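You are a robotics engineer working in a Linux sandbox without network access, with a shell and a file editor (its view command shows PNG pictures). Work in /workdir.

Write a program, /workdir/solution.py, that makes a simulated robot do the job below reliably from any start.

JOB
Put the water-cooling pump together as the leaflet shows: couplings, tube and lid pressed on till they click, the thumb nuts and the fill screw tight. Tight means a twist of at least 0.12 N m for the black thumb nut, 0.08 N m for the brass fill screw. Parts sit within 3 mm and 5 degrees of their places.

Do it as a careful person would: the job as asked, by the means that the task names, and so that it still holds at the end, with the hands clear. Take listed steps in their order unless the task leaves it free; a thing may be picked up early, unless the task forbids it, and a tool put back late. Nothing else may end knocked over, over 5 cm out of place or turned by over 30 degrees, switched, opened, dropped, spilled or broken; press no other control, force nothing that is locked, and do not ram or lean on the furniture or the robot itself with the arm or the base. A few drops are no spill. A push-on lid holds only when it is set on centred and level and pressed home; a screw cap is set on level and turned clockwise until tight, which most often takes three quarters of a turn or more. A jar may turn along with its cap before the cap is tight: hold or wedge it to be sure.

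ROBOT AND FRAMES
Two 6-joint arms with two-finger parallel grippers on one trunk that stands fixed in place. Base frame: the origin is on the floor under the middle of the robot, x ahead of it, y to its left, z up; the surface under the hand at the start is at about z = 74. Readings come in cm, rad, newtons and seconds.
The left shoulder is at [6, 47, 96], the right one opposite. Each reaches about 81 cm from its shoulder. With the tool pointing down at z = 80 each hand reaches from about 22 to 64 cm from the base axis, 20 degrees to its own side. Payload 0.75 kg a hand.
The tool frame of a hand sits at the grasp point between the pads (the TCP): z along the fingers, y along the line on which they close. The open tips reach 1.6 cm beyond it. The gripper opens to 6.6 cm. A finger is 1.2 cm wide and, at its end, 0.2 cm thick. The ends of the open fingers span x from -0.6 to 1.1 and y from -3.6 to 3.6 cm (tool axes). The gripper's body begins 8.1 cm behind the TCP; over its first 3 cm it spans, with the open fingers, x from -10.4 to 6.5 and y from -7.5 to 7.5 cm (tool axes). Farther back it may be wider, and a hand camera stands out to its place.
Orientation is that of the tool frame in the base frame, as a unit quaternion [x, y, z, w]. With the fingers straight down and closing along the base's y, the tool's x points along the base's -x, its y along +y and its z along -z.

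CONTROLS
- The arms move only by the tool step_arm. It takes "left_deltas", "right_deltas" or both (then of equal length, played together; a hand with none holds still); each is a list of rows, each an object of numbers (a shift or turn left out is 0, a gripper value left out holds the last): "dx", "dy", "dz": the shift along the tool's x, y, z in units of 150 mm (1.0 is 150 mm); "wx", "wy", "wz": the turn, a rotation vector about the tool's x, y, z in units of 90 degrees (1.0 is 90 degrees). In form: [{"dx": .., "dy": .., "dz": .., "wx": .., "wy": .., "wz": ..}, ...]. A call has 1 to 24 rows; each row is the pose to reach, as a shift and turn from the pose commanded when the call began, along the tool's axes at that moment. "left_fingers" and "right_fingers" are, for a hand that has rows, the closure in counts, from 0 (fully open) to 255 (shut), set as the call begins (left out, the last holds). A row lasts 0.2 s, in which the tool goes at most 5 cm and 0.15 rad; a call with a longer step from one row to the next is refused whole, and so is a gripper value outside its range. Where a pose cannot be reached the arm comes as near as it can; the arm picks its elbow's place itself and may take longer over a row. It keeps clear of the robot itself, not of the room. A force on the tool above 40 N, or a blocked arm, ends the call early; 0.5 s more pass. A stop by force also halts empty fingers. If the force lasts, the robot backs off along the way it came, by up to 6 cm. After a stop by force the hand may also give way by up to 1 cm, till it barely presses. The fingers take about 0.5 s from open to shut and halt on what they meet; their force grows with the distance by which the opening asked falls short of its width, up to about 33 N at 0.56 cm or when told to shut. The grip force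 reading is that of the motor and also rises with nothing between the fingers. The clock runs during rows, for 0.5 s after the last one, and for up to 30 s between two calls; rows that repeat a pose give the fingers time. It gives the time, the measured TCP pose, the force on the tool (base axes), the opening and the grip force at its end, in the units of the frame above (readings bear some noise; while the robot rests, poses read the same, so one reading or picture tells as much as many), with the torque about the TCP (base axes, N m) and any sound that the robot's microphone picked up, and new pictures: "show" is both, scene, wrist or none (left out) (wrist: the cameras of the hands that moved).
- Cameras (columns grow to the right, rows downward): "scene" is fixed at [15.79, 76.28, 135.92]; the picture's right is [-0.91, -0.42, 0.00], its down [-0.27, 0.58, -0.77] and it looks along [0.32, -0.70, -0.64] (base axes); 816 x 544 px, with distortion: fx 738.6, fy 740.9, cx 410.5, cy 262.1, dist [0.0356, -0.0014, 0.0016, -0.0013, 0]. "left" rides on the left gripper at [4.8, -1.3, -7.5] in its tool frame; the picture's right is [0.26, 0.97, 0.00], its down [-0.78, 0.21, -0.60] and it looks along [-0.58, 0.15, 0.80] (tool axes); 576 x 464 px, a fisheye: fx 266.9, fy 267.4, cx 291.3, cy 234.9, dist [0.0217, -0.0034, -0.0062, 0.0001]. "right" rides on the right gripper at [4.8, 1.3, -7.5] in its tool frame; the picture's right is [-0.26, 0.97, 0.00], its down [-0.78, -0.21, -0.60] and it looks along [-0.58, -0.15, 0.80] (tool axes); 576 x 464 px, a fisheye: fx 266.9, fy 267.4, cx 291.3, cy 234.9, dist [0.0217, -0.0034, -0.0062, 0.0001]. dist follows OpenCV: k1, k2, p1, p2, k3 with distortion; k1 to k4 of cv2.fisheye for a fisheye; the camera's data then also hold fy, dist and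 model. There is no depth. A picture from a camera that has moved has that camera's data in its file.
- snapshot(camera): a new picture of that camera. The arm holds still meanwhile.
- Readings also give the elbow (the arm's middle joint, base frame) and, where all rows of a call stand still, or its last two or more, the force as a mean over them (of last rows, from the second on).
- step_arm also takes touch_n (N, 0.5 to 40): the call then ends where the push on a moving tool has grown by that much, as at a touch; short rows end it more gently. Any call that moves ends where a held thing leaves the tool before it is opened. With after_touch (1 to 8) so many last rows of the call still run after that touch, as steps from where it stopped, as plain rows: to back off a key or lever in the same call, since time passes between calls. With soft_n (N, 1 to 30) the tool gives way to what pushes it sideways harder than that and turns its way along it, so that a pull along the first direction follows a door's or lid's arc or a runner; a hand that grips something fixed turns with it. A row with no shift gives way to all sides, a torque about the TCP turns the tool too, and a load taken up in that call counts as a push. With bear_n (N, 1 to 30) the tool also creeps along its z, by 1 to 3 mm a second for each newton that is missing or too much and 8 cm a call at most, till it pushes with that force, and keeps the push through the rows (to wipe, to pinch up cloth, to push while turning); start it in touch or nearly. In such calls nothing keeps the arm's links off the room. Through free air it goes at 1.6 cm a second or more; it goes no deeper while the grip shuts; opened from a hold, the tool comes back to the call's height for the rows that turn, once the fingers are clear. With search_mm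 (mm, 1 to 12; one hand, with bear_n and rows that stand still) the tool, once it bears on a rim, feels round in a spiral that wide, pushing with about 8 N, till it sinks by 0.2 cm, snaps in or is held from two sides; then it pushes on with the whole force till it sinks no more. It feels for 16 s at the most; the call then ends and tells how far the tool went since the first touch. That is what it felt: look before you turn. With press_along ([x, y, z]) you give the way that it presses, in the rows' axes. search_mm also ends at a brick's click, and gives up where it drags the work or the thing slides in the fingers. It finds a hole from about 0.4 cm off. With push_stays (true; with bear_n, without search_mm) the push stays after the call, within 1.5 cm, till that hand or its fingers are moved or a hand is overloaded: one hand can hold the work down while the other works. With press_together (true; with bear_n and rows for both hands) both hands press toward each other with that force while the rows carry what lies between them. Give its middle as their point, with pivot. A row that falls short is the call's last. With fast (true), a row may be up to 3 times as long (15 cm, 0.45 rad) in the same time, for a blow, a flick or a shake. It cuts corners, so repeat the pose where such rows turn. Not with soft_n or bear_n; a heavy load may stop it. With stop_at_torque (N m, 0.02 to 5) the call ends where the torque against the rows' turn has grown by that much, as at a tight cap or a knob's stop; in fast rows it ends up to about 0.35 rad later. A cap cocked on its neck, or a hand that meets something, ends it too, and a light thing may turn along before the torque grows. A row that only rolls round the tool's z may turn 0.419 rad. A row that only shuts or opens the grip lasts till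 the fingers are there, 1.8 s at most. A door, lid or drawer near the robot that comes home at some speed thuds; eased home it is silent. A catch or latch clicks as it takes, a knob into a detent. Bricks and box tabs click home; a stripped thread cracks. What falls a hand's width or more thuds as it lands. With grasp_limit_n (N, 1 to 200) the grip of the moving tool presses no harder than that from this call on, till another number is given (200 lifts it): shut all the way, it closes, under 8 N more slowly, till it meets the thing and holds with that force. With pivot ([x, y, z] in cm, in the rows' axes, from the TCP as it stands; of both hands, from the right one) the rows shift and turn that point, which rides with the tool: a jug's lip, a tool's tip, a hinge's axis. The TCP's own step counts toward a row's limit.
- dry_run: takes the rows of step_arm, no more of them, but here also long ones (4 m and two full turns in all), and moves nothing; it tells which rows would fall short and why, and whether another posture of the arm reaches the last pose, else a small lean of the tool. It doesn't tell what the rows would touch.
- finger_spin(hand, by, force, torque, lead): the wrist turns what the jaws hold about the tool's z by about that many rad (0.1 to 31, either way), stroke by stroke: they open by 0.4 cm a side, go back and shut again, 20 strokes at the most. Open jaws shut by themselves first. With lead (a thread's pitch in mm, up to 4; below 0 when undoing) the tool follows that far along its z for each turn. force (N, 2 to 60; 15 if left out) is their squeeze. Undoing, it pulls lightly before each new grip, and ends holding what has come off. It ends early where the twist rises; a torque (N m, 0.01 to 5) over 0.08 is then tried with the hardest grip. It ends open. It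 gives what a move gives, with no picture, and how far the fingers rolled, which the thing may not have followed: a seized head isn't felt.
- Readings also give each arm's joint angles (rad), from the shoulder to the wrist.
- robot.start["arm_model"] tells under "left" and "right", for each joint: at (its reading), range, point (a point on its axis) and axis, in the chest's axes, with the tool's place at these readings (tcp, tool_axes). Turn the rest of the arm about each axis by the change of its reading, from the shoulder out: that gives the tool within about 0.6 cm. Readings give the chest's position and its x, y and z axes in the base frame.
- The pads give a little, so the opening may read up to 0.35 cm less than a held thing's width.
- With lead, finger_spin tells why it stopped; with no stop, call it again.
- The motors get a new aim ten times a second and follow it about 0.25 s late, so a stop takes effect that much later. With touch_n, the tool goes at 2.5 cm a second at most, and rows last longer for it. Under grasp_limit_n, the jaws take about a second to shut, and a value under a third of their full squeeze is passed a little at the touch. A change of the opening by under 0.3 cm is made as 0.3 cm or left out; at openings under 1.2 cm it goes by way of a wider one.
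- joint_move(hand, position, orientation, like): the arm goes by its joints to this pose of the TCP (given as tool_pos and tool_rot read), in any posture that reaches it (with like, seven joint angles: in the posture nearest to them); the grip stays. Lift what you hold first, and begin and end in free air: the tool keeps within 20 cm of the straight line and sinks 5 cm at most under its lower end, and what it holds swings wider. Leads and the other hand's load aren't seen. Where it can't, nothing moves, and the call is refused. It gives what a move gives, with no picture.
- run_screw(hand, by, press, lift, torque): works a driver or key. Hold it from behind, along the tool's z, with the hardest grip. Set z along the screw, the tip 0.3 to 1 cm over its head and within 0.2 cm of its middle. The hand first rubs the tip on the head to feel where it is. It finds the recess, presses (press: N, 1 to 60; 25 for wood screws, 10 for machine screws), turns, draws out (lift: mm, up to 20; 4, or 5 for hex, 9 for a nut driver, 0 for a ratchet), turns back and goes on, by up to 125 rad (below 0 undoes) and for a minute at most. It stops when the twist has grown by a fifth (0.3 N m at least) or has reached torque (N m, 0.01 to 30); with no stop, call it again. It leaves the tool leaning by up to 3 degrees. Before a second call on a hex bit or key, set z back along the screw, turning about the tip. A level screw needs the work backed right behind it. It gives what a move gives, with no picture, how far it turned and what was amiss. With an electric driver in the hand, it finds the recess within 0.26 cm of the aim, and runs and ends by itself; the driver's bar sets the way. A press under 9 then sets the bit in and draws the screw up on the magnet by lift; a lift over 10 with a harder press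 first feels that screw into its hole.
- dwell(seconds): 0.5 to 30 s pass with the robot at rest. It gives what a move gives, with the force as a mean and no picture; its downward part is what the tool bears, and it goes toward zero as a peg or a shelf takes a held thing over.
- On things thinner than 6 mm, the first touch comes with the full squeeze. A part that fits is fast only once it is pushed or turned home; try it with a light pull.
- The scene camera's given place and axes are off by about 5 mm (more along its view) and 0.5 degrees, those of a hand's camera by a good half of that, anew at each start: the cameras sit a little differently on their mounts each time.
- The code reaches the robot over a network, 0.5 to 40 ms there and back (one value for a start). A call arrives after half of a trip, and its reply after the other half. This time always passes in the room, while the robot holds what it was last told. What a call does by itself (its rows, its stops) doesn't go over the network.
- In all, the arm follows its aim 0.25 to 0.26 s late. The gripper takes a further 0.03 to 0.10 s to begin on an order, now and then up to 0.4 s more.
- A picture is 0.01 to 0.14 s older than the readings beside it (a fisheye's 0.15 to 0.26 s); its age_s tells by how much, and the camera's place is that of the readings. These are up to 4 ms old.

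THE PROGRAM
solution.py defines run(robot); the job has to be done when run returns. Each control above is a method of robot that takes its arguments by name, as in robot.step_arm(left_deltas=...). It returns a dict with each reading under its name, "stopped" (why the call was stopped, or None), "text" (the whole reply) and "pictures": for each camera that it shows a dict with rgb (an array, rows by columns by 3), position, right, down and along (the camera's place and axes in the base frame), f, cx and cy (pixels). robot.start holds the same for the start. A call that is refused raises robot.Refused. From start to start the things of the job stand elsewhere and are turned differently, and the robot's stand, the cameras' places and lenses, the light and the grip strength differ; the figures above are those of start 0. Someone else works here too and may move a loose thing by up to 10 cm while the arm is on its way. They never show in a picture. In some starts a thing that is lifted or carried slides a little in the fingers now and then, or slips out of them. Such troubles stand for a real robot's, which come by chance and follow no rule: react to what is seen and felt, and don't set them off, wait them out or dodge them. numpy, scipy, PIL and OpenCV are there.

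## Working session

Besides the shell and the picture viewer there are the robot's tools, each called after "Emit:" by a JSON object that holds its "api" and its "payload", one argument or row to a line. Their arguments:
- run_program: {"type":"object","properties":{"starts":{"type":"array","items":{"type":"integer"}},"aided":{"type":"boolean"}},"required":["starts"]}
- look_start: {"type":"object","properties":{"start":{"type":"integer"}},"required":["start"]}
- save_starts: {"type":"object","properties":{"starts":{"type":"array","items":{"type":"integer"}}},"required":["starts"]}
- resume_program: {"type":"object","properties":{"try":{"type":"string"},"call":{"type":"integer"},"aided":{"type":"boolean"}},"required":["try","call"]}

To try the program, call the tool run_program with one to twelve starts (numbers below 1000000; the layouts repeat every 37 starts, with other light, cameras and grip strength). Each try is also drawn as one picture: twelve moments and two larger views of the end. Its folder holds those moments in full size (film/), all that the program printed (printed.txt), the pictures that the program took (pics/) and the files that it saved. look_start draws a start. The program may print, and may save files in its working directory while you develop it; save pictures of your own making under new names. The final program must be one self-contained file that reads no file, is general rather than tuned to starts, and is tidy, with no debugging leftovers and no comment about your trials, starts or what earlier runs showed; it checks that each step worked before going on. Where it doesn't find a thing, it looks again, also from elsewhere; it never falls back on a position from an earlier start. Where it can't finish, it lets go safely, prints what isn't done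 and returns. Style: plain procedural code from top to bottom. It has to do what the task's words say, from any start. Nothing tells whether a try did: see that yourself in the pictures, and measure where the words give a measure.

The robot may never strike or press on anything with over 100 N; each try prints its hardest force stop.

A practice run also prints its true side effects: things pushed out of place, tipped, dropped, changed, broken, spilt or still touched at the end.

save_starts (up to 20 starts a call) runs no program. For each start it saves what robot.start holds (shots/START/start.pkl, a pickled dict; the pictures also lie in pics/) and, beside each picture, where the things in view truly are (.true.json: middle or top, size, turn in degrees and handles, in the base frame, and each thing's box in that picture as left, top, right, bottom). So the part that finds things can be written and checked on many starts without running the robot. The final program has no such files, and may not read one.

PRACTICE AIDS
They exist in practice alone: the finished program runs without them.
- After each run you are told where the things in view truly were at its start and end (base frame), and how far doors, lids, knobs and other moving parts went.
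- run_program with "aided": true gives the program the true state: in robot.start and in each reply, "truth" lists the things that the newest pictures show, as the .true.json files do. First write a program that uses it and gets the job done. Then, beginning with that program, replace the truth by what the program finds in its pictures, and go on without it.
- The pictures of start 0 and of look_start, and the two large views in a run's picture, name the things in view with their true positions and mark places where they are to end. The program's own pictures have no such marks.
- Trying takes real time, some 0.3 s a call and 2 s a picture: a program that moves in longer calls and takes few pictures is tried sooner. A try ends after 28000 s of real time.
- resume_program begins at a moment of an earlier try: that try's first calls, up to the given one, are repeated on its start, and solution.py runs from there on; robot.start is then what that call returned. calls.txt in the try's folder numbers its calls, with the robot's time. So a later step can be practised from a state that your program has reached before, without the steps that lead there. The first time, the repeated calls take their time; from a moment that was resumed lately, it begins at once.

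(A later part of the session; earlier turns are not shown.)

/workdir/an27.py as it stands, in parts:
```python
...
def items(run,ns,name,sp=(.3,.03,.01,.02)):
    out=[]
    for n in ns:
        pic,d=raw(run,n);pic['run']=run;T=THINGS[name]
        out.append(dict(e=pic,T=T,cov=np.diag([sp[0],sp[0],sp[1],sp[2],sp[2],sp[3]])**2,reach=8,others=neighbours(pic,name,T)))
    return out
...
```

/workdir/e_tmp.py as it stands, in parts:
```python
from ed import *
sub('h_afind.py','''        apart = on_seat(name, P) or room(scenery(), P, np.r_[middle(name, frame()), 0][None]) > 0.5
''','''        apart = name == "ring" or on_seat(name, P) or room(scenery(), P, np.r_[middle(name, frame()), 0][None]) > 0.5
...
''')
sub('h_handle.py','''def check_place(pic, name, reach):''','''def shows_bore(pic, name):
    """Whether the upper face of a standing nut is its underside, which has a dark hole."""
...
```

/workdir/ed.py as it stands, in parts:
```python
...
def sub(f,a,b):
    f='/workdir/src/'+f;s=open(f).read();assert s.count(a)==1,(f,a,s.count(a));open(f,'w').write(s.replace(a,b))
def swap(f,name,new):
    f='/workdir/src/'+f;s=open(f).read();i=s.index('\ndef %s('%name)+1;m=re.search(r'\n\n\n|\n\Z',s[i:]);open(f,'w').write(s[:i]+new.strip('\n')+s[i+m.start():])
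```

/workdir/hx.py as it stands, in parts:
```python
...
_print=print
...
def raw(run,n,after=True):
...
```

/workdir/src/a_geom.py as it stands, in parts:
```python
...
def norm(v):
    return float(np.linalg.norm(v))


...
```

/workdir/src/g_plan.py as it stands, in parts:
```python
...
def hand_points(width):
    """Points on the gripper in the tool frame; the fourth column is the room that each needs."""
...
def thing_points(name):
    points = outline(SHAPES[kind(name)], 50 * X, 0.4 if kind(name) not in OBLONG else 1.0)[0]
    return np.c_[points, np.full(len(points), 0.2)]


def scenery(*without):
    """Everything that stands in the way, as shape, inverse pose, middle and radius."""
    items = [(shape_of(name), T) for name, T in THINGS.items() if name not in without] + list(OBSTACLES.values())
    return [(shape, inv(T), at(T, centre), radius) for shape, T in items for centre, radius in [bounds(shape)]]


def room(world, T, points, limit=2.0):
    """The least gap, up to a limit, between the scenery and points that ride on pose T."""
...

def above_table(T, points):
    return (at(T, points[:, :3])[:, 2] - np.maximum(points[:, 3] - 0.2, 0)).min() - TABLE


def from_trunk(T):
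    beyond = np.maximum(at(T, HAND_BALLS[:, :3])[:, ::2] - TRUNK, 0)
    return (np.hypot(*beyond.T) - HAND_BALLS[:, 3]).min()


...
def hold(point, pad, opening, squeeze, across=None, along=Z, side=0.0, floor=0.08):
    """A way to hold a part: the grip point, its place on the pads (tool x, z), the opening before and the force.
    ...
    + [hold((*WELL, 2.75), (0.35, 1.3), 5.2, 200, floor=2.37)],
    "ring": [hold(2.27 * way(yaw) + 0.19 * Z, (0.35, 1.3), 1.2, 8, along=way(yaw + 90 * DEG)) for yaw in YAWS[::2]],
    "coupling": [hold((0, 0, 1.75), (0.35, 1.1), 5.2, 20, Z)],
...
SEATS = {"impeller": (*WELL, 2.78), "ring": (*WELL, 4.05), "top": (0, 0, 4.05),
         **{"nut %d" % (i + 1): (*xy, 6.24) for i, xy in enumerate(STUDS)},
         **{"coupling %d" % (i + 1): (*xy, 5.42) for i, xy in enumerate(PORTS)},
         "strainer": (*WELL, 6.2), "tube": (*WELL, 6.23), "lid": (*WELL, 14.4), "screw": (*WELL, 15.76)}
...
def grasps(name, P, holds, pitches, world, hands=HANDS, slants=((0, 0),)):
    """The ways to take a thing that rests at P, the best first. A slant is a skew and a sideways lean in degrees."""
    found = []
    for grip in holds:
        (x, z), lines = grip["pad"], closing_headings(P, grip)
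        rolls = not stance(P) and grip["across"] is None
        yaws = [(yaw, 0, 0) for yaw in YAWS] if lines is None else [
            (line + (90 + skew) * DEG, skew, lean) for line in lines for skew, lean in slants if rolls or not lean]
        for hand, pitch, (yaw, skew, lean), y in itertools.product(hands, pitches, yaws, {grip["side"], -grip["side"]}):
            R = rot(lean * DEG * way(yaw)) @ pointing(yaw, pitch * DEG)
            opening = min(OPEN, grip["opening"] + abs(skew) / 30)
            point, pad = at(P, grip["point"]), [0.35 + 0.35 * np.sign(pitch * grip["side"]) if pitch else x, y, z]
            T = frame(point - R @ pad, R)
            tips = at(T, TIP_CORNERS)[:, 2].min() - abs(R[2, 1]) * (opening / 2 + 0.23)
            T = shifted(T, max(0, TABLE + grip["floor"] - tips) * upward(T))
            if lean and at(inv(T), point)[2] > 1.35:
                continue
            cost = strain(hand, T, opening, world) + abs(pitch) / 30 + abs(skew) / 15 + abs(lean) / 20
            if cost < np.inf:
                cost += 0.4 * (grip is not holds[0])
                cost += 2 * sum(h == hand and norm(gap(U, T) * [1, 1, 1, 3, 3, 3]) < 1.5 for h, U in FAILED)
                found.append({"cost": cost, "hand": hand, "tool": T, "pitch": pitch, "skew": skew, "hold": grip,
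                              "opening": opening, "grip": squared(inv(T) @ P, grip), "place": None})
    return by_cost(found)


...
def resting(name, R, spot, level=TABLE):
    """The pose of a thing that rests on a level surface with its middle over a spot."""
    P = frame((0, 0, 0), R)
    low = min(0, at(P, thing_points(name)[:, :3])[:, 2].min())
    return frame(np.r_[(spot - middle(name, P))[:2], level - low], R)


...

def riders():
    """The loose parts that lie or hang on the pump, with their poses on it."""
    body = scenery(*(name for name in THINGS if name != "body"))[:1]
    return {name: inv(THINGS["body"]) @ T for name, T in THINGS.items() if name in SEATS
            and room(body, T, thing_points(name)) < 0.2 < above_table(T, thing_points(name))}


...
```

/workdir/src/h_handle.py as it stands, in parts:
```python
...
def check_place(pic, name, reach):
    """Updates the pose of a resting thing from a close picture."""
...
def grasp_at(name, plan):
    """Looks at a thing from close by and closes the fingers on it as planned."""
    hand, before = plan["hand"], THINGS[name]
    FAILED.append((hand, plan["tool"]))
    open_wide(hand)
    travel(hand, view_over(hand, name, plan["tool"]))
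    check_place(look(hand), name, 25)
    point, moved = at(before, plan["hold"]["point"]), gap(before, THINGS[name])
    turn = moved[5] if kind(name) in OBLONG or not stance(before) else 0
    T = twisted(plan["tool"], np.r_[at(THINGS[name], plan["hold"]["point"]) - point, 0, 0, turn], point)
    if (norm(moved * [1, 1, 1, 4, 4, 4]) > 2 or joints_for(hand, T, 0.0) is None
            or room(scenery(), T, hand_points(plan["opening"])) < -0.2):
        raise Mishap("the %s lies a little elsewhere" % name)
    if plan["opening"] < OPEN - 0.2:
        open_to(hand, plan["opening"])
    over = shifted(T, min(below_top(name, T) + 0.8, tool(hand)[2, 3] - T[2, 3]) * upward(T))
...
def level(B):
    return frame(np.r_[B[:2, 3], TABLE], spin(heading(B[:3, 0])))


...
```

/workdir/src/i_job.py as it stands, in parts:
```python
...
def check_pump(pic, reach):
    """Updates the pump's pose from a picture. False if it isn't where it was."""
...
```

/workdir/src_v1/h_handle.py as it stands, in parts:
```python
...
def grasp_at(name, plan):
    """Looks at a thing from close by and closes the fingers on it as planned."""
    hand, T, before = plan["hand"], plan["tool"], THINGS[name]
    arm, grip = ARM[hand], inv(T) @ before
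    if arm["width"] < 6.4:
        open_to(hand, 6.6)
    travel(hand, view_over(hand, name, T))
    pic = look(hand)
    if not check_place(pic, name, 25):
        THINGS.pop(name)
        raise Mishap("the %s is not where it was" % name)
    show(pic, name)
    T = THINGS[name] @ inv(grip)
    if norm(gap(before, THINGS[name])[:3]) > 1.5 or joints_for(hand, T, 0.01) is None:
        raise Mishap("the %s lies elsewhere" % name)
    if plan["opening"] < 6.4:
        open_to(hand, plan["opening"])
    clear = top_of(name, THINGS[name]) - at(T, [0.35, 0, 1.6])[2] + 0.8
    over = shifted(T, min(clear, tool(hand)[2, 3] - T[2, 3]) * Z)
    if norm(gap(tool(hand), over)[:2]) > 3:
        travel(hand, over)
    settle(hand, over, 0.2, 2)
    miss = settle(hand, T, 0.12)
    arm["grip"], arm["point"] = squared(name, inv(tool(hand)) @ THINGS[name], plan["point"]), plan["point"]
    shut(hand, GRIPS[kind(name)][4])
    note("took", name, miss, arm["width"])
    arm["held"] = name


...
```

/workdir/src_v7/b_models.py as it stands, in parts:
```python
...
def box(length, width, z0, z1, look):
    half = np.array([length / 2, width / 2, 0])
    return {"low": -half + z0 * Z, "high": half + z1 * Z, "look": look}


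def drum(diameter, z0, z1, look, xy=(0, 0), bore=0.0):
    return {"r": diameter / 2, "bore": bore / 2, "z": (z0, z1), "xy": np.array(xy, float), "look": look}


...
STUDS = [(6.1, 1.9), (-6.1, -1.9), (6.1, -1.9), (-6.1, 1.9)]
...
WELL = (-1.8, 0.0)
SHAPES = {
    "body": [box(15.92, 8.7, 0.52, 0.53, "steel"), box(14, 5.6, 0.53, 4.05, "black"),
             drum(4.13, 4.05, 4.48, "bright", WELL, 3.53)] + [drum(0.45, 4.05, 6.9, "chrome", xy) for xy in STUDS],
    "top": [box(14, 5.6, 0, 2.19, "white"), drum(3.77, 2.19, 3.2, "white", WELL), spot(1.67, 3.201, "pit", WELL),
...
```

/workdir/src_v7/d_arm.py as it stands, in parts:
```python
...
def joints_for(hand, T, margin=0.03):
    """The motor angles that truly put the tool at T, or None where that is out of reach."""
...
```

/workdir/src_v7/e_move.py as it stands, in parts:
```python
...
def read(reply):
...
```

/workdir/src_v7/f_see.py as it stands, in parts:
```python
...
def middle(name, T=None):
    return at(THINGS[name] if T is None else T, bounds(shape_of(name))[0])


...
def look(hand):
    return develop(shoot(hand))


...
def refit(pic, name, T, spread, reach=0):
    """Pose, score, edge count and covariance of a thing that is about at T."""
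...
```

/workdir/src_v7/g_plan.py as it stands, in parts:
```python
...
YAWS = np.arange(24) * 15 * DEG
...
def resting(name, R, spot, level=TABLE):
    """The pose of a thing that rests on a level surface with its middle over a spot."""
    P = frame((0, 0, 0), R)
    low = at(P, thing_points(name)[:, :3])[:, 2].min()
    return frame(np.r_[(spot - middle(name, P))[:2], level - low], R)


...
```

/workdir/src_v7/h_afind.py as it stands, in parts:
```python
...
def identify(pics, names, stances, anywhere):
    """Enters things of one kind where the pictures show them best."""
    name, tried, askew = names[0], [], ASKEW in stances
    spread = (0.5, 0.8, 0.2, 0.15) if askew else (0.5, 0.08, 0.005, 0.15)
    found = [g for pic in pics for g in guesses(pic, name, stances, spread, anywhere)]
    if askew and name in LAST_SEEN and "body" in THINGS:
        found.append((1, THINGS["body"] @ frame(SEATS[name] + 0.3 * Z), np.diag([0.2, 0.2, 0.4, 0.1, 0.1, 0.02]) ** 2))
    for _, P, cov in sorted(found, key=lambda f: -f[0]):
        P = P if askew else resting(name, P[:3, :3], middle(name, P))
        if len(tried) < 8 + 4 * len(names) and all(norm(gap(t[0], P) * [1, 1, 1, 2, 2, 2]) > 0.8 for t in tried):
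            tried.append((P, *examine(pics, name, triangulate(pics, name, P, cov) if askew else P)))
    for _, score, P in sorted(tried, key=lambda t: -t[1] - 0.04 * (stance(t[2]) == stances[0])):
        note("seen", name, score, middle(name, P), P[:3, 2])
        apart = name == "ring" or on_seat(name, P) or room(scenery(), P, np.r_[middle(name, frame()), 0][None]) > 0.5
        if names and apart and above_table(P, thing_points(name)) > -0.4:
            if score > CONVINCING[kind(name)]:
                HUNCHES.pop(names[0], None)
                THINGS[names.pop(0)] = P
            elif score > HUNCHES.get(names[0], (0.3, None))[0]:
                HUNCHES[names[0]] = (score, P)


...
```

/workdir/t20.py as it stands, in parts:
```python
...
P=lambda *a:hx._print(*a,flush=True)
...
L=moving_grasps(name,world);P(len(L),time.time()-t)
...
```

View /workdir/v/a.png

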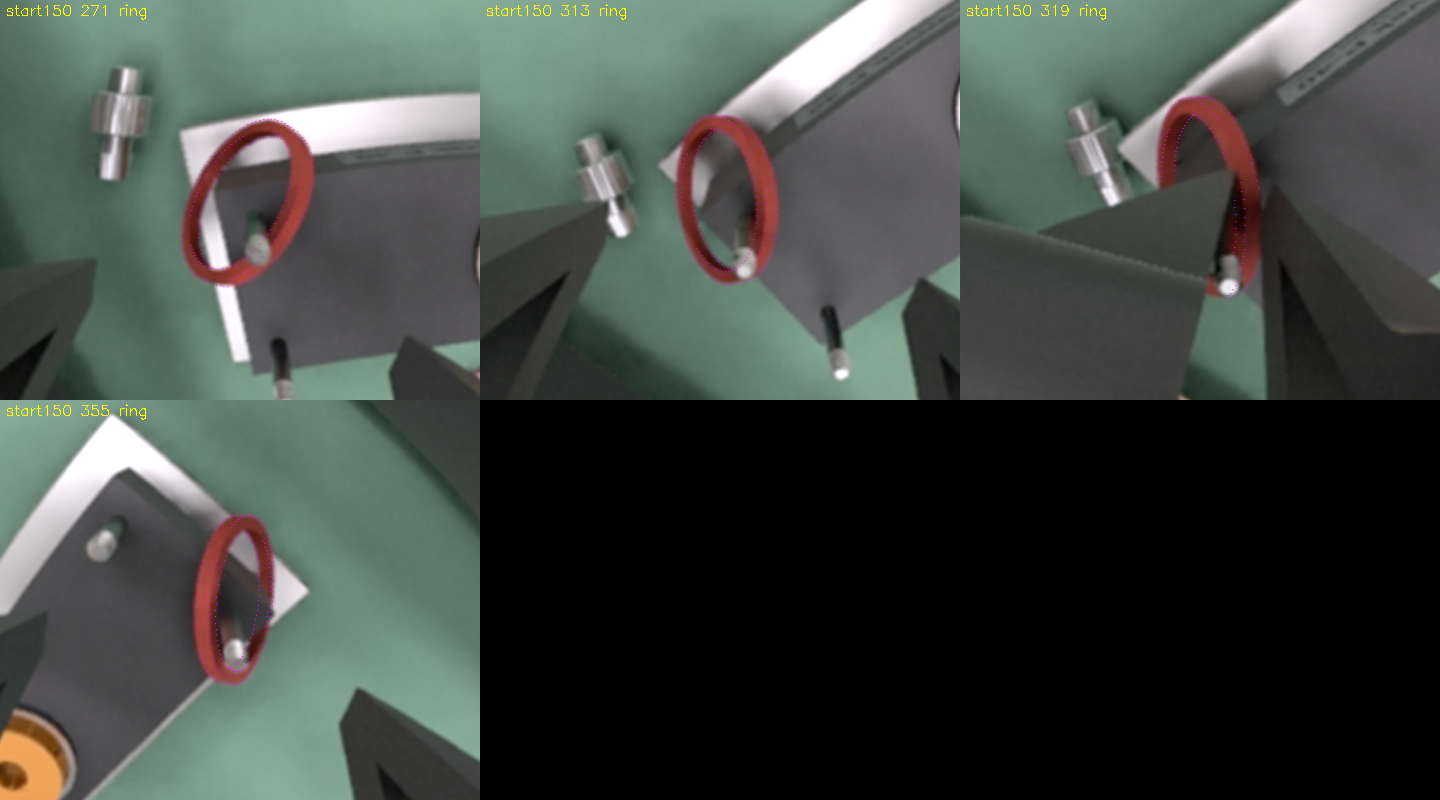

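```bash
cd /workdir && cat ed.py t20.py && cat src/c_vision.py | sed -n 1,320p
```

```text
import re
def sub(f,a,b):
    f='/workdir/src/'+f;s=open(f).read();assert s.count(a)==1,(f,a,s.count(a));open(f,'w').write(s.replace(a,b))
def swap(f,name,new):
    f='/workdir/src/'+f;s=open(f).read();i=s.index('\ndef %s('%name)+1;m=re.search(r'\n\n\n|\n\Z',s[i:]);open(f,'w').write(s[:i]+new.strip('\n')+s[i+m.start():])
from hx import *
import hx,glob
P=lambda *a:hx._print(*a,flush=True)
hx.note=lambda *a:None
restore(glob.glob('runs/051_start150/ck/165_*')[0])
ax=unit(np.array([.58,.67,.46]));THINGS['ring']=frame(np.array([35.17,10.55,76.97])-.185*ax,align(Z,ax))
name='ring';world=scenery();P(riders().keys())
t=time.time()
L=moving_grasps(name,world);P(len(L),time.time()-t)
for g in L[:8]: P(g['hand'],g['pitch'],g['skew'],round(g['cost'],2),g['tool'][:3,3],g['tool'][:3,2],at(THINGS[name],g['hold']['point']),girth(name,g))
for p in itertools.islice(relay_plans(name),4): P(p['hand'],p['pitch'],p['place'][:3,3],p['place'][:3,2],time.time()-t)

# ---------------------------------------------------------------- pictures

OPPONENT = np.array([[0.33, 0.34, 0.33], [1.2, -1.2, 0.0], [-0.6, -0.6, 1.2]], np.float32)


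def hues(rgb):
    """Brightness, and the logarithms of red and of blue against green."""
    level = np.log(rgb.astype(np.float32) + 8)
    return rgb[..., 1], level[..., 0] - level[..., 1], level[..., 2] - level[..., 1]


def balance(rgb):
    """The gains that give the green mat its usual colour, or None where too little of it shows."""
    coarse = rgb[:385:3, ::3]
    light, red, blue = hues(coarse)
    green = (red + blue < -0.33) & (np.abs(red - blue + 0.15) < 0.4) & (light > 70)
    return MAT / np.median(coarse[green], 0) if green.sum() > 600 else None


def prepare(shot, gain):
    """A camera's reply with its pose, its balanced colours and their gradients."""
    pic = {key: shot[key] for key in ("f", "fy", "cx", "cy", "dist")}
    axes = np.array([shot["right"], shot["down"], shot["along"]]).T
    pic["T"] = frame(shot["position"], Rotation.from_matrix(axes).as_matrix())
    raw = cv2.GaussianBlur(shot["rgb"][:390].astype(np.float32), (0, 0), 0.8)
    smooth = raw * gain.astype(np.float32)
    glare = np.clip((raw.min(2, keepdims=True) - 200) / 30, 0, 1) * (raw.max(2, keepdims=True) > 248)
    smooth += glare * (smooth.max(2, keepdims=True) - smooth)
    pic["rgb"] = np.clip(smooth, 0, 255).astype(np.uint8)
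    colour = smooth @ OPPONENT.T
    colour[..., 1:] = cv2.GaussianBlur(colour[..., 1:], (0, 0), 0.7)
    pic["dx"] = cv2.Sobel(colour, cv2.CV_32F, 1, 0, scale=8).astype(np.int16)
    pic["dy"] = cv2.Sobel(colour, cv2.CV_32F, 0, 1, scale=8).astype(np.int16)
    rows, cols = np.indices(raw.shape[:2])
    radius = np.hypot(cols - pic["cx"], rows - pic["cy"])
    lit = radius < np.percentile(radius[cv2.GaussianBlur(raw.max(2), (0, 0), 2) > 9], 99.5) - 6
    lit[:3] = lit[385:] = lit[:, :3] = lit[:, -3:] = False
    pic["free"] = lit.astype(np.uint8)
    return pic


def fisheye(k, angle):
    """How much the lens stretches an angle from its axis."""
    t = angle * angle
    return 1 + t * (k[0] + t * (k[1] + t * (k[2] + t * k[3])))


def project(pic, points):
    v = (np.asarray(points, float) - pic["T"][:3, 3]) @ pic["T"][:3, :3]
    r = np.hypot(v[..., 0], v[..., 1]) + 1e-9
    angle = np.minimum(np.arctan2(r, v[..., 2]), 1.45)
    return v[..., :2] * (angle * fisheye(pic["dist"], angle) / r)[..., None] * [pic["f"], pic["fy"]] + [pic["cx"], pic["cy"]]


def rays(pic, pixels):
    """Unit directions, in the base frame, of these pixels."""
    xy = (np.asarray(pixels, float) - [pic["cx"], pic["cy"]]) / [pic["f"], pic["fy"]]
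    angle = r = np.linalg.norm(xy, axis=-1, keepdims=True) + 1e-9
    for _ in range(5):
        angle = r / fisheye(pic["dist"], angle)
    return np.concatenate([xy / r * np.sin(angle), np.cos(angle)], -1) @ pic["T"][:3, :3].T


def on_level(pic, pixels, z):
    d, eye = rays(pic, pixels), pic["T"][:3, 3]
    return eye + d * ((z - eye[2]) / np.minimum(d[..., 2:], -0.02))


def sample(image, pixels, mode=cv2.INTER_LINEAR):
    grid = np.asarray(pixels, np.float32)
    grid = grid.reshape(-1, grid.shape[-2] if grid.ndim > 2 else 1, 2)
    out = cv2.remap(image, grid, None, mode, borderValue=0)
    return out.reshape(np.shape(pixels)[:-1] + image.shape[2:])


def is_free(pic, pixels):
    return sample(pic["free"], pixels, cv2.INTER_NEAREST) > 0


# ---------------------------------------------------------------- models against pictures

def cast(shape, eye, d):
    """Distance, solid and outward normal where rays from eye first meet a shape (own axes)."""
    depth, which, normal = np.full(len(d), np.inf), np.full(len(d), -1), np.zeros((len(d), 3))
    d = np.where(np.abs(d) < 1e-9, 1e-9, d)
    flat = d[:, 0] ** 2 + d[:, 1] ** 2

    def keep(t, ok, index, normal_of):
        hit = np.flatnonzero(ok & (t < depth) & (t > 0))
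        if len(hit):
            depth[hit], which[hit], normal[hit] = t[hit], index, normal_of(hit)

    for i, s in enumerate(shape):
        if "low" in s:
            a, b = (s["low"] - eye) / d, (s["high"] - eye) / d
            near = np.minimum(a, b)
            t, side = near.max(1), near.argmax(1)
            keep(t, t < np.maximum(a, b).min(1), i, lambda h: -np.eye(3)[side[h]] * np.sign(d[h]))
            continue
        o = eye[:2] - s["xy"]
        z0, z1 = s["z"]
        along = d[:, :2] @ o
        for radius, sign in ((s["r"], -1), (s["bore"], 1)):
            if radius and z1 > z0:
                disc = along ** 2 - flat * (o @ o - radius ** 2)
                t = (-along + sign * np.sqrt(np.maximum(disc, 0))) / flat
                z = eye[2] + t * d[:, 2]
                keep(t, (disc > 0) & (z >= z0) & (z <= z1), i,
                     lambda h: np.c_[-sign * (o + t[h, None] * d[h, :2]) / radius, np.zeros(len(h))])
        if eye[2] > z1 or eye[2] < z0:
            up = eye[2] > z1
            t = ((z1 if up else z0) - eye[2]) / d[:, 2]
            r2 = o @ o + 2 * t * along + t * t * flat
            keep(t, (r2 <= s["r"] ** 2) & (r2 >= s["bore"] ** 2), i, lambda h: Z if up else -Z)
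    return depth, which, normal


def outline(shape, eye, step):
    """Points and tangents along every rim, corner and silhouette line of a shape."""
    points, tangents = [], []

    def line(a, b):
        n = int(np.clip(norm(b - a) / step, 2, 40))
        points.append(a + np.outer((np.arange(n) + 0.5) / n, b - a))
        tangents.append(np.tile(unit(b - a), (n, 1)))

    for s in shape:
        if "low" in s:
            ends = np.array([s["low"], s["high"]])
            for axis in range(3):
                for i, j in ((0, 0), (0, 1), (1, 0), (1, 1)):
                    a = ends[0].copy()
                    a[(axis + 1) % 3], a[(axis + 2) % 3] = ends[i, (axis + 1) % 3], ends[j, (axis + 2) % 3]
                    b = a.copy()
                    b[axis] = ends[1, axis]
                    line(a, b)
            continue
        z0, z1 = s["z"]
        for radius in (s["r"], s["bore"]):
            for z in {z0, z1} if radius else ():
                n = int(np.clip(2 * np.pi * radius / step, 10, 90))
                t = np.arange(n) * 2 * np.pi / n
                c, n_sin = np.cos(t), np.sin(t)
                points.append(np.c_[s["xy"][0] + radius * c, s["xy"][1] + radius * n_sin, np.full(n, z)])
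                tangents.append(np.c_[-n_sin, c, np.zeros(n)])
        o = eye[:2] - s["xy"]
        if norm(o) > s["r"] and z1 - z0 > 0.25:
            for sign in (-1, 1):
                xy = s["xy"] + s["r"] * way(heading(o) + sign * np.arccos(s["r"] / norm(o)))[:2]
                line(np.r_[xy, z0], np.r_[xy, z1])
    return np.vstack(points), np.vstack(tangents)


def paint(eye, d, things):
    """Distance, thing, expected colour and glossiness along rays through (shape, pose) things."""
    depth, owner = np.full(len(d), np.inf), np.full(len(d), -1)
    colour, gloss = np.tile(MAT, (len(d), 1)), np.zeros(len(d))
    if "mat" in STATE and len(d):
        colour[on_mat(eye + d * ((TABLE - eye[2]) / np.minimum(d[:, 2:], -0.02))) <= 0] = BESIDE_MAT
    for k, (shape, T) in enumerate(things):
        t, which, normal = cast(shape, at(inv(T), eye), d @ T[:3, :3])
        hit = np.flatnonzero(t < depth)
        looks = np.array([LOOKS[s["look"]] for s in shape])[which[hit]]
        up = np.clip(normal[hit] @ T[2, :3], 0, 1)[:, None]
        colour[hit] = looks[:, :3] * up + looks[:, 3:6] * (1 - up)
        depth[hit], owner[hit], gloss[hit] = t[hit], k, looks[:, 6]
    return depth, owner, colour, gloss


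def edges(pic, shape, T, others=(), spacing=3.0):
    """The model's edge points that this picture should show, with the colour step across each."""
    if callable(shape):
        return shape(pic, T)
    eye = pic["T"][:3, 3]
    local, tangent = outline(shape, at(inv(T), eye), spacing * norm(T[:3, 3] - eye) / pic["f"])
    points = at(T, local)
    pixels = project(pic, points)
    inside = is_free(pic, pixels)
    total = len(points)
    local, points, pixels, tangent = local[inside], points[inside], pixels[inside], tangent[inside]
    distance = np.linalg.norm(points - eye, axis=1)
    d = unit(points - eye)
    across = unit(np.cross(d, tangent @ T[:3, :3].T)) / pic["f"]
    probes = np.vstack([unit(d + k * across) for k in (0.05, -0.05, 1.2, -1.2)])
    depth, owner, colour, gloss = (v.reshape((4, len(d)) + v.shape[1:])
                                   for v in paint(eye, probes, [(shape, T), *others]))
    seen = ((owner[:2] == 0) & (np.abs(depth[:2] - distance) < 0.03 + 0.012 * distance)).any(0)
    seen &= depth[:2].min(0) > distance - 0.03 - 0.012 * distance
    step = (colour[2] - colour[3]) @ OPPONENT.T
    contrast = np.linalg.norm(step, axis=1)
    seen &= (contrast > 9) & (np.abs(colour[0] - colour[1]).sum(1) > 8)
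    normal = project(pic, eye + d + across) - pixels
    along = project(pic, points + 0.01 * tangent @ T[:3, :3].T) - pixels
    perp = unit(along[:, ::-1] * [1, -1])
    normal = perp * np.sign((perp * normal).sum(1, keepdims=True))
    found = {"local": local, "pixels": pixels, "normal": normal, "step": unit(step),
             "contrast": contrast, "gloss": np.maximum(gloss[2:].max(0), colour[2:].max((0, 2)) < 60)}
    found = {key: v[seen] for key, v in found.items()}
    found["inside"] = inside.sum() / total
    return found


def response(pic, e, pixels):
    """How well the gradient at pixels (edge point by candidate) agrees with each expected step."""
    dx, dy = sample(pic["dx"], pixels) / np.float32(64), sample(pic["dy"], pixels) / np.float32(64)
    nx, ny = e["normal"][:, 0, None, None], e["normal"][:, 1, None, None]
    g, sideways = dx * nx + dy * ny, dx * ny - dy * nx
    step, gloss = e["step"][:, None, :], e["gloss"][:, None]
    match = (g * step).sum(2)
    match += gloss * (np.abs(g[..., 0]) * np.maximum(np.abs(step[..., 0]), 0.5) - g[..., 0] * step[..., 0])
    return match - 0.5 * np.linalg.norm(sideways, axis=2)


def agreement(e, match):
    return np.clip(match / (1.0 + 0.035 * e["contrast"][:, None]), 0, 1)


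def slide(pic, shape, T, reach, others=()):
    """The best score of the model within reach pixels of T, and T swung about the camera to it."""
    e = edges(pic, shape, T, others, spacing=4.0)
    if len(e["local"]) < 10:
        return 0.0, T
    e = {key: v[::1 + len(e["local"]) // 160] for key, v in e.items() if key != "inside"}
    ticks = np.arange(-reach, reach + 0.1, 1.5)
    shifts = np.stack(np.meshgrid(ticks, ticks), -1).reshape(-1, 2)
    score = agreement(e, response(pic, e, e["pixels"][:, None] + shifts)).mean(0)
    best = np.argmax(score - 0.03 * (shifts ** 2).sum(1) / reach ** 2)
    middle = e["pixels"].mean(0)
    swing = align(rays(pic, middle), rays(pic, middle + shifts[best]))
    eye, centre = pic["T"][:3, 3], at(T, e["local"].mean(0))
    return float(score[best]), shifted(T, eye + swing @ (centre - eye) - centre)


def measure(pic, e, T, reach):
    """Offsets along each edge point's normal to the edge that the picture shows, with weights."""
    pixels = project(pic, at(T, e["local"]))
    ticks = np.arange(-reach - 0.5, reach + 0.51, 0.5)
    match = response(pic, e, pixels[:, None] + ticks[:, None] * e["normal"][:, None])
    peak = (match[:, 1:-1] >= match[:, :-2]) & (match[:, 1:-1] > match[:, 2:])
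    enough = 2.0 + 0.08 * e["contrast"][:, None]
    rank = np.where(peak, np.tanh(match[:, 1:-1] / enough), -1) * (1 - 0.35 * (ticks[1:-1] / reach) ** 2)
    k, i = np.arange(len(pixels)), rank.argmax(1) + 1
    a, b, c = match[k, i - 1], match[k, i], match[k, i + 1]
    offset = ticks[i] + 0.25 * np.clip((a - c) / np.minimum(a - 2 * b + c, -1e-6), -1, 1)
    weight = agreement(e, b[:, None])[:, 0] ** 2 * peak[k, i - 1]
    return pixels, offset, weight


def fit(pic, shape, T, prior, others=(), reaches=(6, 3, 2)):
    """Pose of a shape from its edges. prior: pose, centre and covariance of shift and turn.

    Returns the pose, a score from 0 to 1, the number of edge points and the pose's covariance.
    """
    T0, centre0, cov = prior
    middle = at(inv(T0), centre0)
    stiffness = np.linalg.inv(cov)
    H = stiffness
    for reach in reaches:
        e = edges(pic, shape, T, others)
        if len(e["local"]) < 10:
            return T, 0.0, 0, cov
        for _ in range(3):
            pixels, offset, weight = measure(pic, e, T, reach)
            points, centre = at(T, e["local"]), at(T, middle)
            slope = np.stack([((project(pic, points + 0.01 * a) - pixels) * e["normal"]).sum(1) / 0.01
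                              for a in (X, Y, Z)], 1)
            J = np.c_[slope, np.cross(points - centre, slope)]
            back = np.r_[centre0 - centre, rotvec(T0[:3, :3] @ T[:3, :3].T)]
            weight *= min(1.0, 60 / (weight.sum() + 1e-6)) / 0.6 ** 2
            twist = np.zeros(6)
            for scale in (0.7 * reach, 0.4 * reach, 0.3 * reach):
                w = weight / (1 + ((offset - J @ twist) / scale) ** 2) ** 2
                H = (J.T * w) @ J + stiffness
                twist = np.linalg.solve(H, (J.T * w) @ offset + stiffness @ back)
            T = twisted(T, twist, centre)
    _, offset, weight = measure(pic, e, T, 2)
    score = float(np.mean(np.sqrt(weight) * np.clip(1.75 - np.abs(offset), 0, 1)))
    return T, score, len(offset), np.linalg.inv(H)


def finger_edges(width):
    """The outline of both finger tips at this opening, as a model in the tool frame."""
    def model(pic, T):
        local, tangent, inner = [], [], []
        for side in (1, -1):
            mirror, out = np.array([1, side, 1]), np.array([0, width / 2, 0])
            for a, b, count, start, end in FINGER_LINES:
                a, b = (np.array(a) + out) * mirror, (np.array(b) + out) * mirror
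                local += list(a + np.outer(np.linspace(start, end, count), b - a))
                tangent += [unit(b - a)] * count
                inner += [(np.array([0, 0.5, -1]) + out) * mirror] * count
        local, n = np.array(local), len(local)
        pixels = project(pic, at(T, local))
        normal = unit((project(pic, at(T, local + 0.01 * np.array(tangent))) - pixels)[:, ::-1] * [1, -1])
        normal *= np.sign(((pixels - project(pic, at(T, inner))) * normal).sum(1, keepdims=True))
        return {"local": local, "pixels": pixels, "normal": normal, "step": np.tile(X, (n, 1)),
                "contrast": np.full(n, 80.0), "gloss": np.zeros(n), "inside": 1.0}
    return model


def hull_mask(pic, points, grow):
    """The pixels covered by the convex body with these corners."""
    points = np.asarray(points, float)
    k = np.linspace(0, 1, 6)[:, None, None, None]
    dense = (points[:, None] * k + points[None] * (1 - k)).reshape(-1, 3)
    mask = np.zeros(pic["free"].shape, np.uint8)
    hull = cv2.convexHull(np.round(project(pic, dense)).astype(np.int32))
    cv2.fillConvexPoly(mask, hull, 1)
    if grow:
        cv2.polylines(mask, [hull], True, 1, 2 * grow)
    return mask > 0


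def hide_fingers(pic, tool, width):
    for side in (1, -1):
        for piece, grow in zip(FINGER_BODIES, (3, 6, 6)):
            corners = (np.array(piece) + [0, width / 2, 0]) * [1, side, 1]
            pic["free"][hull_mask(pic, at(tool, corners), grow)] = 0
```

```bash
cd /workdir && python - <<'E'
from ed import *
sub('g_plan.py','''def above_table(T, points):''','''def from_pump(T, points):
    return room(scenery(*(name for name in THINGS if name != "body"))[:1], T, points)


def above_table(T, points):''')
sub('g_plan.py','''                cost += 0.4 * (grip is not holds[0])
''','''                cost += 0.4 * (grip is not holds[0])
                if name == "ring":  # a stud would fit between the pads along with its cord
                    cost += 1 / max(from_pump(T, hand_points(0.4)), 0.05) - 0.5
''')
swap('g_plan.py','riders','''
def riders():
    """The loose parts that lie or hang on the pump, with their poses on it."""
    return {name: inv(THINGS["body"]) @ T for name, T in THINGS.items()
            if name in SEATS and from_pump(T, thing_points(name)) < 0.2 < above_table(T, thing_points(name))}
''')
sub('h_handle.py','''    check_place(look(hand), name, 25)
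    point, moved''','''    pic = look(hand)
    check_place(pic, name, 25)
    if name != "body" and from_pump(plan["tool"], hand_points(plan["opening"])) < 1.5:
        check_pump(pic, 25)
    point, moved''')
E
python t20.py
```

```text
dict_keys(['ring'])
82 3.7087039947509766
left 20 0 8.05 [37.59 10.08 76.82] [-0.56  0.15 -0.81] [36.92  9.95 75.65] 0.6499999999999995
left 64 15 8.36 [37.65 10.5  78.25] [-0.39 -0.81 -0.44] [35.18 10.56 76.98] 0.4
left 64 15 15.37 [33.6  12.87 78.22] [-0.14 -0.89 -0.43] [33.36 11.86 77.35] 0.44999999999999885
left 64 15 16.02 [33.73 12.86 78.18] [-0.21 -0.89 -0.41] [33.36 11.86 77.35] 0.44999999999999885
left 58 15 16.12 [33.41 12.78 78.34] [-0.05 -0.85 -0.53] [33.36 11.86 77.35] 0.4999999999999989
left 58 15 17.92 [33.76 12.76 78.27] [-0.24 -0.84 -0.49] [33.36 11.86 77.35] 0.44999999999999885
left 35 30 18.34 [33.26 12.31 78.62] [ 0.12 -0.56 -0.82] [33.36 11.86 77.35] 0.550000000000006
left -35 30 18.81 [33.15 12.87 78.22] [ 0.12 -0.56 -0.82] [33.36 11.86 77.35] 0.5000000000000062
left 64 [41. 22. 74.] [-0. -0.  1.] 7.567911863327026
left 64 [57. 34. 74.] [-0. -0.  1.] 7.611579179763794
left 64 [59. 34. 74.] [-0. -0.  1.] 7.645486354827881
left 20 [40.97 22.13 75.78] [ 0.17 -0.7   0.69] 7.714690446853638
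```

```bash
cd /workdir && cat >> t20.py <<'E'
for g in L[:12]:
    T=g['tool'];P(g['pitch'],g['skew'],round(g['cost'],1),'pump open %.2f shut %.2f all %.2f trunk %.2f'%(from_pump(T,hand_points(g['opening'])),from_pump(T,hand_points(.4)),room(world,T,hand_points(g['opening'])),from_trunk(T)),joints_for(g['hand'],T),at(inv(THINGS['body']),T[:3,3]))
P(at(inv(THINGS['body']),middle('ring')),THINGS['body'][:3,:3].T@THINGS['ring'][:3,2])
E
python t20.py | tail -13
```

```text
20 0 8.1 pump open 0.12 shut 0.40 all 0.07 trunk 16.32 [-0.75  1.16  0.72 -0.29  1.82 -2.6 ] [ 5.57 -4.63  2.84]
64 15 8.4 pump open 0.04 shut 0.63 all 0.04 trunk 15.81 [-0.47  0.85  1.66 -1.31  1.21  2.43] [ 5.98 -4.74  4.28]
64 15 15.4 pump open 0.03 shut 0.14 all 0.03 trunk 9.86 [-0.49  0.7   2.08 -1.73  1.05  2.5 ] [ 8.81 -1.    4.24]
64 15 16.0 pump open 0.03 shut 0.13 all 0.03 trunk 10.74 [-0.47  0.73  2.03 -1.64  1.1   2.3 ] [ 8.79 -1.13  4.2 ]
58 15 16.1 pump open 0.00 shut 0.12 all 0.00 trunk 8.75 [-0.54  0.62  2.16 -1.81  0.89  2.7 ] [ 8.75 -0.81  4.36]
58 15 17.9 pump open 0.00 shut 0.11 all 0.00 trunk 11.05 [-0.49  0.69  2.   -1.52  1.02  2.18] [ 8.68 -1.15  4.3 ]
35 30 18.3 pump open 0.02 shut 0.09 all 0.02 trunk 7.40 [-0.75  0.44  2.14 -1.48  0.35  1.97] [ 8.3  -0.61  4.64]
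-35 30 18.8 pump open 0.01 shut 0.09 all 0.01 trunk 7.22 [-0.74  0.45  2.16 -1.53  0.35 -1.11] [ 8.87 -0.56  4.24]
-20 30 19.0 pump open 0.00 shut 0.08 all 0.00 trunk 7.96 [-0.82  0.45  2.   -0.45  0.44 -2.23] [ 8.61 -0.58  4.48]
0 30 23.8 pump open 0.40 shut -0.30 all 0.29 trunk 12.46 [-0.91  0.6   1.59 -0.01  0.97 -0.58] [ 6.05 -1.37  6.2 ]
0 -30 24.0 pump open 0.37 shut -0.30 all 0.24 trunk 11.18 [-0.91  0.63  1.53 -0.01  1.    0.22] [ 4.99 -1.92  6.28]
0 30 24.0 pump open 0.38 shut -0.30 all 0.29 trunk 11.73 [-0.92  0.58  1.62 -0.01  0.95  2.55] [ 6.37 -0.75  6.2 ]
[ 6.32 -2.29  3.  ] [ 0.6  -0.66  0.46]
```

```bash
cd /workdir && python - <<'E'
from ed import *
sub('g_plan.py','''    "ring": [hold(2.27 * way(yaw) + 0.19 * Z, (0.35, 1.3), 1.2, 8, along=way(yaw + 90 * DEG)) for yaw in YAWS[::2]],''',
'''    "ring": [hold(2.27 * way(yaw) + 0.19 * Z, (0.35, 1.42), 1.2, 8, along=way(yaw + 90 * DEG)) for yaw in YAWS],''')
E
python t20.py | tail -19
```

```text
left -35 -30 8.86 [37.92  9.21 78.08] [-0.56 -0.1  -0.82] [36.84  9.01 77.12] 0.4500000000000064
left -20 -42 8.9 [35.58  8.43 80.  ] [-0.12  0.32 -0.94] [35.31  9.19 78.78] 0.40000000000000746
left 64 [41. 22. 74.] [-0. -0.  1.] 6.061269044876099
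left 64 [57. 34. 74.] [-0. -0.  1.] 6.10331130027771
left 64 [59. 34. 74.] [-0. -0.  1.] 6.138390302658081
left -20 [40.88 21.87 76.37] [0.66 0.7  0.27] 6.265884160995483
-20 -30 8.1 pump open 0.28 shut 0.28 all 0.28 trunk 13.07 [-0.92  0.91  1.03  0.02  1.56  0.07] [ 4.22 -2.6   6.03]
-20 -15 8.2 pump open 0.28 shut 0.21 all 0.27 trunk 14.14 [-0.89  0.91  1.03 -0.05  1.56 -0.14] [ 4.34 -2.78  6.03]
64 15 8.4 pump open 0.04 shut 0.63 all 0.04 trunk 15.81 [-0.47  0.85  1.66 -1.31  1.21  2.43] [ 5.98 -4.74  4.28]
20 -15 8.6 pump open 0.27 shut 0.21 all 0.27 trunk 13.68 [-0.89  0.88  1.08 -0.05  1.54  3.  ] [ 4.84 -2.36  6.27]
-20 -30 8.8 pump open 0.20 shut 0.26 all 0.20 trunk 18.02 [-0.76  0.85  1.21 -0.3   1.31 -0.85] [ 4.65 -4.57  4.36]
48 -30 8.8 pump open 0.28 shut 0.33 all 0.28 trunk 18.73 [-0.65  1.17  0.76 -0.61  1.82  2.33] [ 4.65 -4.58  4.36]
-35 -30 8.9 pump open 0.23 shut 0.29 all 0.23 trunk 18.74 [-0.69  1.01  0.98 -0.46  1.58 -0.79] [ 4.67 -4.86  4.11]
-20 -42 8.9 pump open 0.28 shut 0.28 all 0.28 trunk 12.29 [-0.95  0.9   1.05  0.09  1.54  0.24] [ 4.17 -2.44  6.03]
35 -30 8.9 pump open 0.24 shut 0.29 all 0.24 trunk 18.17 [-0.69  0.99  1.01 -0.46  1.57  2.35] [ 4.63 -4.29  4.51]
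-20 -30 9.0 pump open 0.28 shut 0.28 all 0.28 trunk 13.07 [1.   1.18 0.49 0.3  1.32 1.92] [ 4.22 -2.6   6.03]
-20 -42 9.1 pump open 0.28 shut 0.28 all 0.28 trunk 12.29 [1.01 1.07 0.71 0.28 1.15 2.11] [ 4.17 -2.44  6.03]
64 0 9.5 pump open 0.00 shut 0.34 all 0.00 trunk 13.83 [-0.49  0.94  1.48 -1.01  1.47  2.45] [ 8.67 -1.76  3.79]
[ 6.32 -2.29  3.  ] [ 0.6  -0.66  0.46]
```

```bash
cd /workdir && cat t24.py && cat > t27.py <<'E'
from hx import *
import hx
hx.note=lambda *a:None
P=lambda *a:hx._print(*a,flush=True)
res=[]
for run in sys.argv[1:]:
    raw(run,10);L=[d for d in LAST['looks'] if 'body' in d.get('names',()) ]
    for d in L[::4]:
        pic,d=raw(run,d['n'])
        if 'body' not in THINGS: continue
        out=[]
        for z in (.52,0):
            SHAPES['body'][0]['low'][2]=z
            T,s,c,_=refit(pic,'body',level(THINGS['body']),(0.4,0.06,0.003,0.03),6);out.append((T,s,c))
        res.append([out[0][1],out[1][1],out[0][2],out[1][2],norm(gap(out[0][0],out[1][0])[:3])])
res=np.array(res);P(len(res),res.mean(0),res[:,4].max(),(res[:,1]-res[:,0]).min())
E
python t27.py 051_start148 051_start153 051_start179 051_start182
```

```text
# re-run the survey analysis offline: t24.py RUN...
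from hx import *
import hx
P=lambda *a:hx._print(*a,flush=True)
for run in sys.argv[1:]:
    shots=survey_shots(run);L=hx.LAST['looks'];seenlog=[]
    hx.note=lambda *a:seenlog.append(a) if a[0]=='seen' else None
    truth=[]
    for d in L[:20]:
        for t in d['truth'] or []:
            if not any(o['name']==t['name'] and o['centre']==t['centre'] for o in truth): truth.append(t)
    THINGS.clear();MOUNTED.clear();OBSTACLES.clear();LAST_SEEN.clear();TURNED.clear();STATE.pop('mat',0)
    for h in HANDS: ARM[h].update(zero=np.zeros(6),held=None);find_mount(h,[s for s in shots if s['hand']==h])
    t0=time.process_time();pics=[develop(s) for s in shots];calibrate(pics);map_table(pics);inventory(pics,3)
    errs=[]
    for n in THINGS:
        C=[t for t in truth if KIND.get(t['name'])==kind(n)]
        e=min([norm(np.array(t['centre'][:2])-middle(n)[:2]) for t in C],default=99)
        if e>1.0: errs.append((n,round(e,1)))
    rep={}
    for a in seenlog:
        k=kind(a[1]);true=any(KIND.get(t['name'])==k and norm(np.array(t['centre'][:2])-a[3][:2])<1.5 for t in truth)
        rep.setdefault(k,{}).setdefault(true,[]).append((round(a[2],2),tuple(a[3][:2].round())))
    s=''
    for k in ('coupling','tube'):
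        best={}
        for sc,xy in rep.get(k,{}).get(True,[]):
            key=next((q for q in best if norm(np.array(q)-xy)<3),xy);best[key]=max(best.get(key,0),sc)
        s+=f" {k} {[float(v) for v in best.values()]} false {max([x[0] for x in rep.get(k,{}).get(False,[])],default=0)}"
    P(run,missing(),errs,s,round(time.process_time()-t0))
24 [  0.81   0.8  456.46 382.92   0.01] 0.052983566887710616 -0.06633725717809325
```

```bash
cd /workdir && python - <<'E'
import re
s=open('t27.py').read()
s=s.replace("for z in (.52,0):","for z in (0,1):").replace("SHAPES['body'][0]['low'][2]=z","SHAPES['body']=B0+[box(15.7,8.5,0,.5,'steel')]*z").replace("res=[]","res=[];B0=SHAPES['body']")
open('t27.py','w').write(s)
E
python t27.py 051_start148 051_start153 051_start179 051_start182
```

```text
24 [  0.81   0.81 456.46 456.46   0.  ] 0.0004970122043488295 -0.00041288494924640595
```

```bash
cd /workdir && python - <<'E'
from ed import *
sub('b_models.py','''    "body": [box(15.92, 8.7, 0.52, 0.53, "steel"), box(14, 5.6, 0.53, 4.05, "black"),
             drum(4.13, 4.05, 4.48, "bright", WELL, 3.53)] + [drum(0.45, 4.05, 6.9, "chrome", xy) for xy in STUDS],''',
'''    "body": [box(15.92, 8.7, 0.52, 0.53, "steel"), box(15.7, 8.5, 0, 0.5, "steel"), box(14, 5.6, 0.53, 4.05, "black"),
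             drum(4.13, 4.05, 4.48, "bright", WELL, 3.53)] + [drum(0.45, 4.05, 6.9, "chrome", xy) for xy in STUDS],''')
sub('h_afind.py','''        if names and apart and above_table(P, thing_points(name)) > -0.4:''',
'''        if names and apart and above_table(P, thing_points(name)) > -0.4 and (askew or from_pump(P, thing_points(name)) > -0.38):''')
sub('g_plan.py','''    low = min(0, at(P, thing_points(name)[:, :3])[:, 2].min())''','''    low = at(P, thing_points(name)[:, :3])[:, 2].min()''')
E
grep -n '"body"\]\[' src/*.py; python t20.py | head -4; cat pl.py
```

```text
src/g_plan.py:403:    marks, plate = np.vstack(list(marks.values())), SHAPES["body"][0]["high"]
dict_keys(['ring'])
214 3.0576446056365967
left -20 -30 8.06 [35.73  8.5  80.  ] [-0.18  0.29 -0.94] [35.31  9.19 78.78] 0.4000000000000066
left -20 -15 8.17 [35.9   8.63 80.  ] [-0.25  0.23 -0.94] [35.31  9.19 78.78] 0.44999999999999885
"""Planner-only simulation: pl.py 'range(37)' K   (K = random displacements tried per part)"""
import hx,st,sys,copy
from hx import *
P_=hx._print
def from_truth(L):
    out={}
    for t in L:
        k=KIND.get(t['name'])
        if not k: continue
        n=k
        if k in('nut','coupling'): n=f"{k} {1+sum(kind(x)==k for x in out)}"
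        if t['tilt']<45: T=frame(t['centre'][:2]+[75.33 if k=='ring' else 74],spin(t['yaw']*DEG))
        else:
            R=align(Z,way((t['yaw']+(-90 if k=='tube' else 0))*DEG));T=resting(n,R,np.array(t['centre']))
        out[n]=T
    return out
def rough_mat(L=()):
    c=THINGS['fitting holder'][:3,3] if 'fitting holder' in THINGS else np.array([40,-18])
    p=np.array([T[:3,3] for T in THINGS.values()]);x,y=CELLS[...,0],CELLS[...,1]
    STATE['mat']=np.min([x-(p[:,0].min()-3),y-(c[1]-17),c[1]+58-y,80-x],0).astype(np.float32)
    OBSTACLES.clear();lf=[t for t in L if t['name']=='leaflet']
    a=(lf[0]['yaw']+90)*DEG if lf else 0;foot=np.r_[lf[0]['centre'][:2],74]-9.65*way(a) if lf else np.array([max(p[:,0].max()+3,c[0]+26),c[1]+18,74])
    OBSTACLES['leaflet']=(LEAFLET,frame(foot,spin(a)@nod(30*DEG)))
def setup(s):
    d=pickle.load(open(f'shots/{s}/start.pkl','rb'));THINGS.clear();MOUNTED.clear();FAILED.clear();STATE.pop('placed',0)
    for h in HANDS: read_arm_model(d,h)
    L=st.things(s);THINGS.update(from_truth(L));rough_mat(L)
O=[]
def fake():
    hx.arm_gets_there=lambda h,T:True
    hx.note=lambda *a:None
    def take(n,plan): ARM[plan['hand']]['held']=n;STATE['plan']=plan
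    def set_down(plan):
        h,P=plan['hand'],plan['place']
        n=ARM[h]['held'];O.append((n[:3] if n!=STATE['cur'] else '')+'.'+h[0]+('^' if stance(P)>stance(THINGS[n]) else '')+('~' if plan['skew'] else '')+('*' if plan['hold'] is not MOVING[kind(n)] else ''));THINGS[n]=P;ARM[h]['held']=None
    def slide_pump(plan): O.append(f" {THINGS['body'][:2,3].round()}->{plan['place'][:2,3]}{plan['hand'][0]}{plan['pitch']} {gap(THINGS['body'],plan['place'])[5]/DEG:.0f}deg");THINGS['body']=plan['place']
    def shove(plan): O.append('>'+plan['name'][:3]);THINGS[plan['name']]=plan['place']
    hx.take,hx.set_down,hx.slide_pump,hx.shove=take,set_down,slide_pump,shove
def displace(n,rs):
    for _ in range(50):
        P=twisted(THINGS[n],np.r_[rs.uniform(4,10)*way(rs.uniform(0,6.28)),0,0,rs.normal(0,.1)],middle(n))
        if room(scenery(n),P,thing_points(n))>0.3 and middle(n,P)[0]>19: return P
    return THINGS[n]
def fetch(n):
    h=hx.bring(n);O.append(h[0].upper());ARM[h]['held']=None
def sim(s,K=0):
    setup(s);t0=time.time();O.clear();STATE['cur']='';O.append(f"L{s} ");rs=np.random.RandomState(s);bad=[]
    try: hx.place_pump(False)
    except Mishap as e: O.append(str(e))
    O.append(f" c{pump_cost(THINGS['body']):.1f} [{time.time()-t0:.0f}s]")
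    for n in SEATS if pump_cost(THINGS['body'])<np.inf else ():
        STATE['cur']=n
        if n not in THINGS: O.append(' ?');continue
        for k in range(K if n!='ring' and n not in('nut 2','nut 3','nut 4') else 0):
            keep,m=dict(THINGS),len(O);THINGS[n]=displace(n,rs);case=(s,n,dict(THINGS),dict(MOUNTED))
            try: fetch(n)
            except Mishap as e: bad.append(f"{n}{middle(n,case[2][n])[:2].round()}");pickle.dump(case,open(f'ck/bad_{s}_{n}_{k}.pkl','wb'))
            THINGS.clear();THINGS.update(keep);del O[m:]
        O.append(' '+n[0]);case=(s,n,dict(THINGS),dict(MOUNTED))
        try: fetch(n)
        except Mishap as e: O.append('FAIL');pickle.dump(case,open(f'ck/bad_{s}_{n}_x.pkl','wb'))
        THINGS.pop(n);MOUNTED[n]=np.array(SEATS[n],float)
    P_(''.join(O),bad,f'{time.time()-t0:.0f}s',flush=True)
def load(f):
    s,n,T,M=pickle.load(open(f,'rb'));setup(s);THINGS.clear();THINGS.update(T);MOUNTED.update(M);STATE['cur']=n;O.clear();return n
if __name__=='__main__':
    fake()
    for s in eval(sys.argv[1]): sim(s,int(sys.argv[2]))Traceback (most recent call last):
  File "/workdir/t20.py", line 10, in <module>
    for g in L[:8]: P(g['hand'],g['pitch'],g['skew'],round(g['cost'],2),g['tool'][:3,3],g['tool'][:3,2],at(THINGS[name],g['hold']['point']),girth(name,g))
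                    ~^^^^^^^^^^^^^^^^^^^^^^^^^^^^^^^^^^^^^^^^^^^^^^^^^^^^^^^^^^^^^^^^^^^^^^^^^^^^^^^^^^^^^^^^^^^^^^^^^^^^^^^^^^^^^^^^^^^^^^^^^^^^^^^^^^^^^
  File "/workdir/t20.py", line 3, in <lambda>
    P=lambda *a:hx._print(*a,flush=True)
                ~~~~~~~~~^^^^^^^^^^^^^^^
BrokenPipeError: [Errno 32] Broken pipe
Exception ignored on flushing sys.stdout:
BrokenPipeError: [Errno 32] Broken pipe
```

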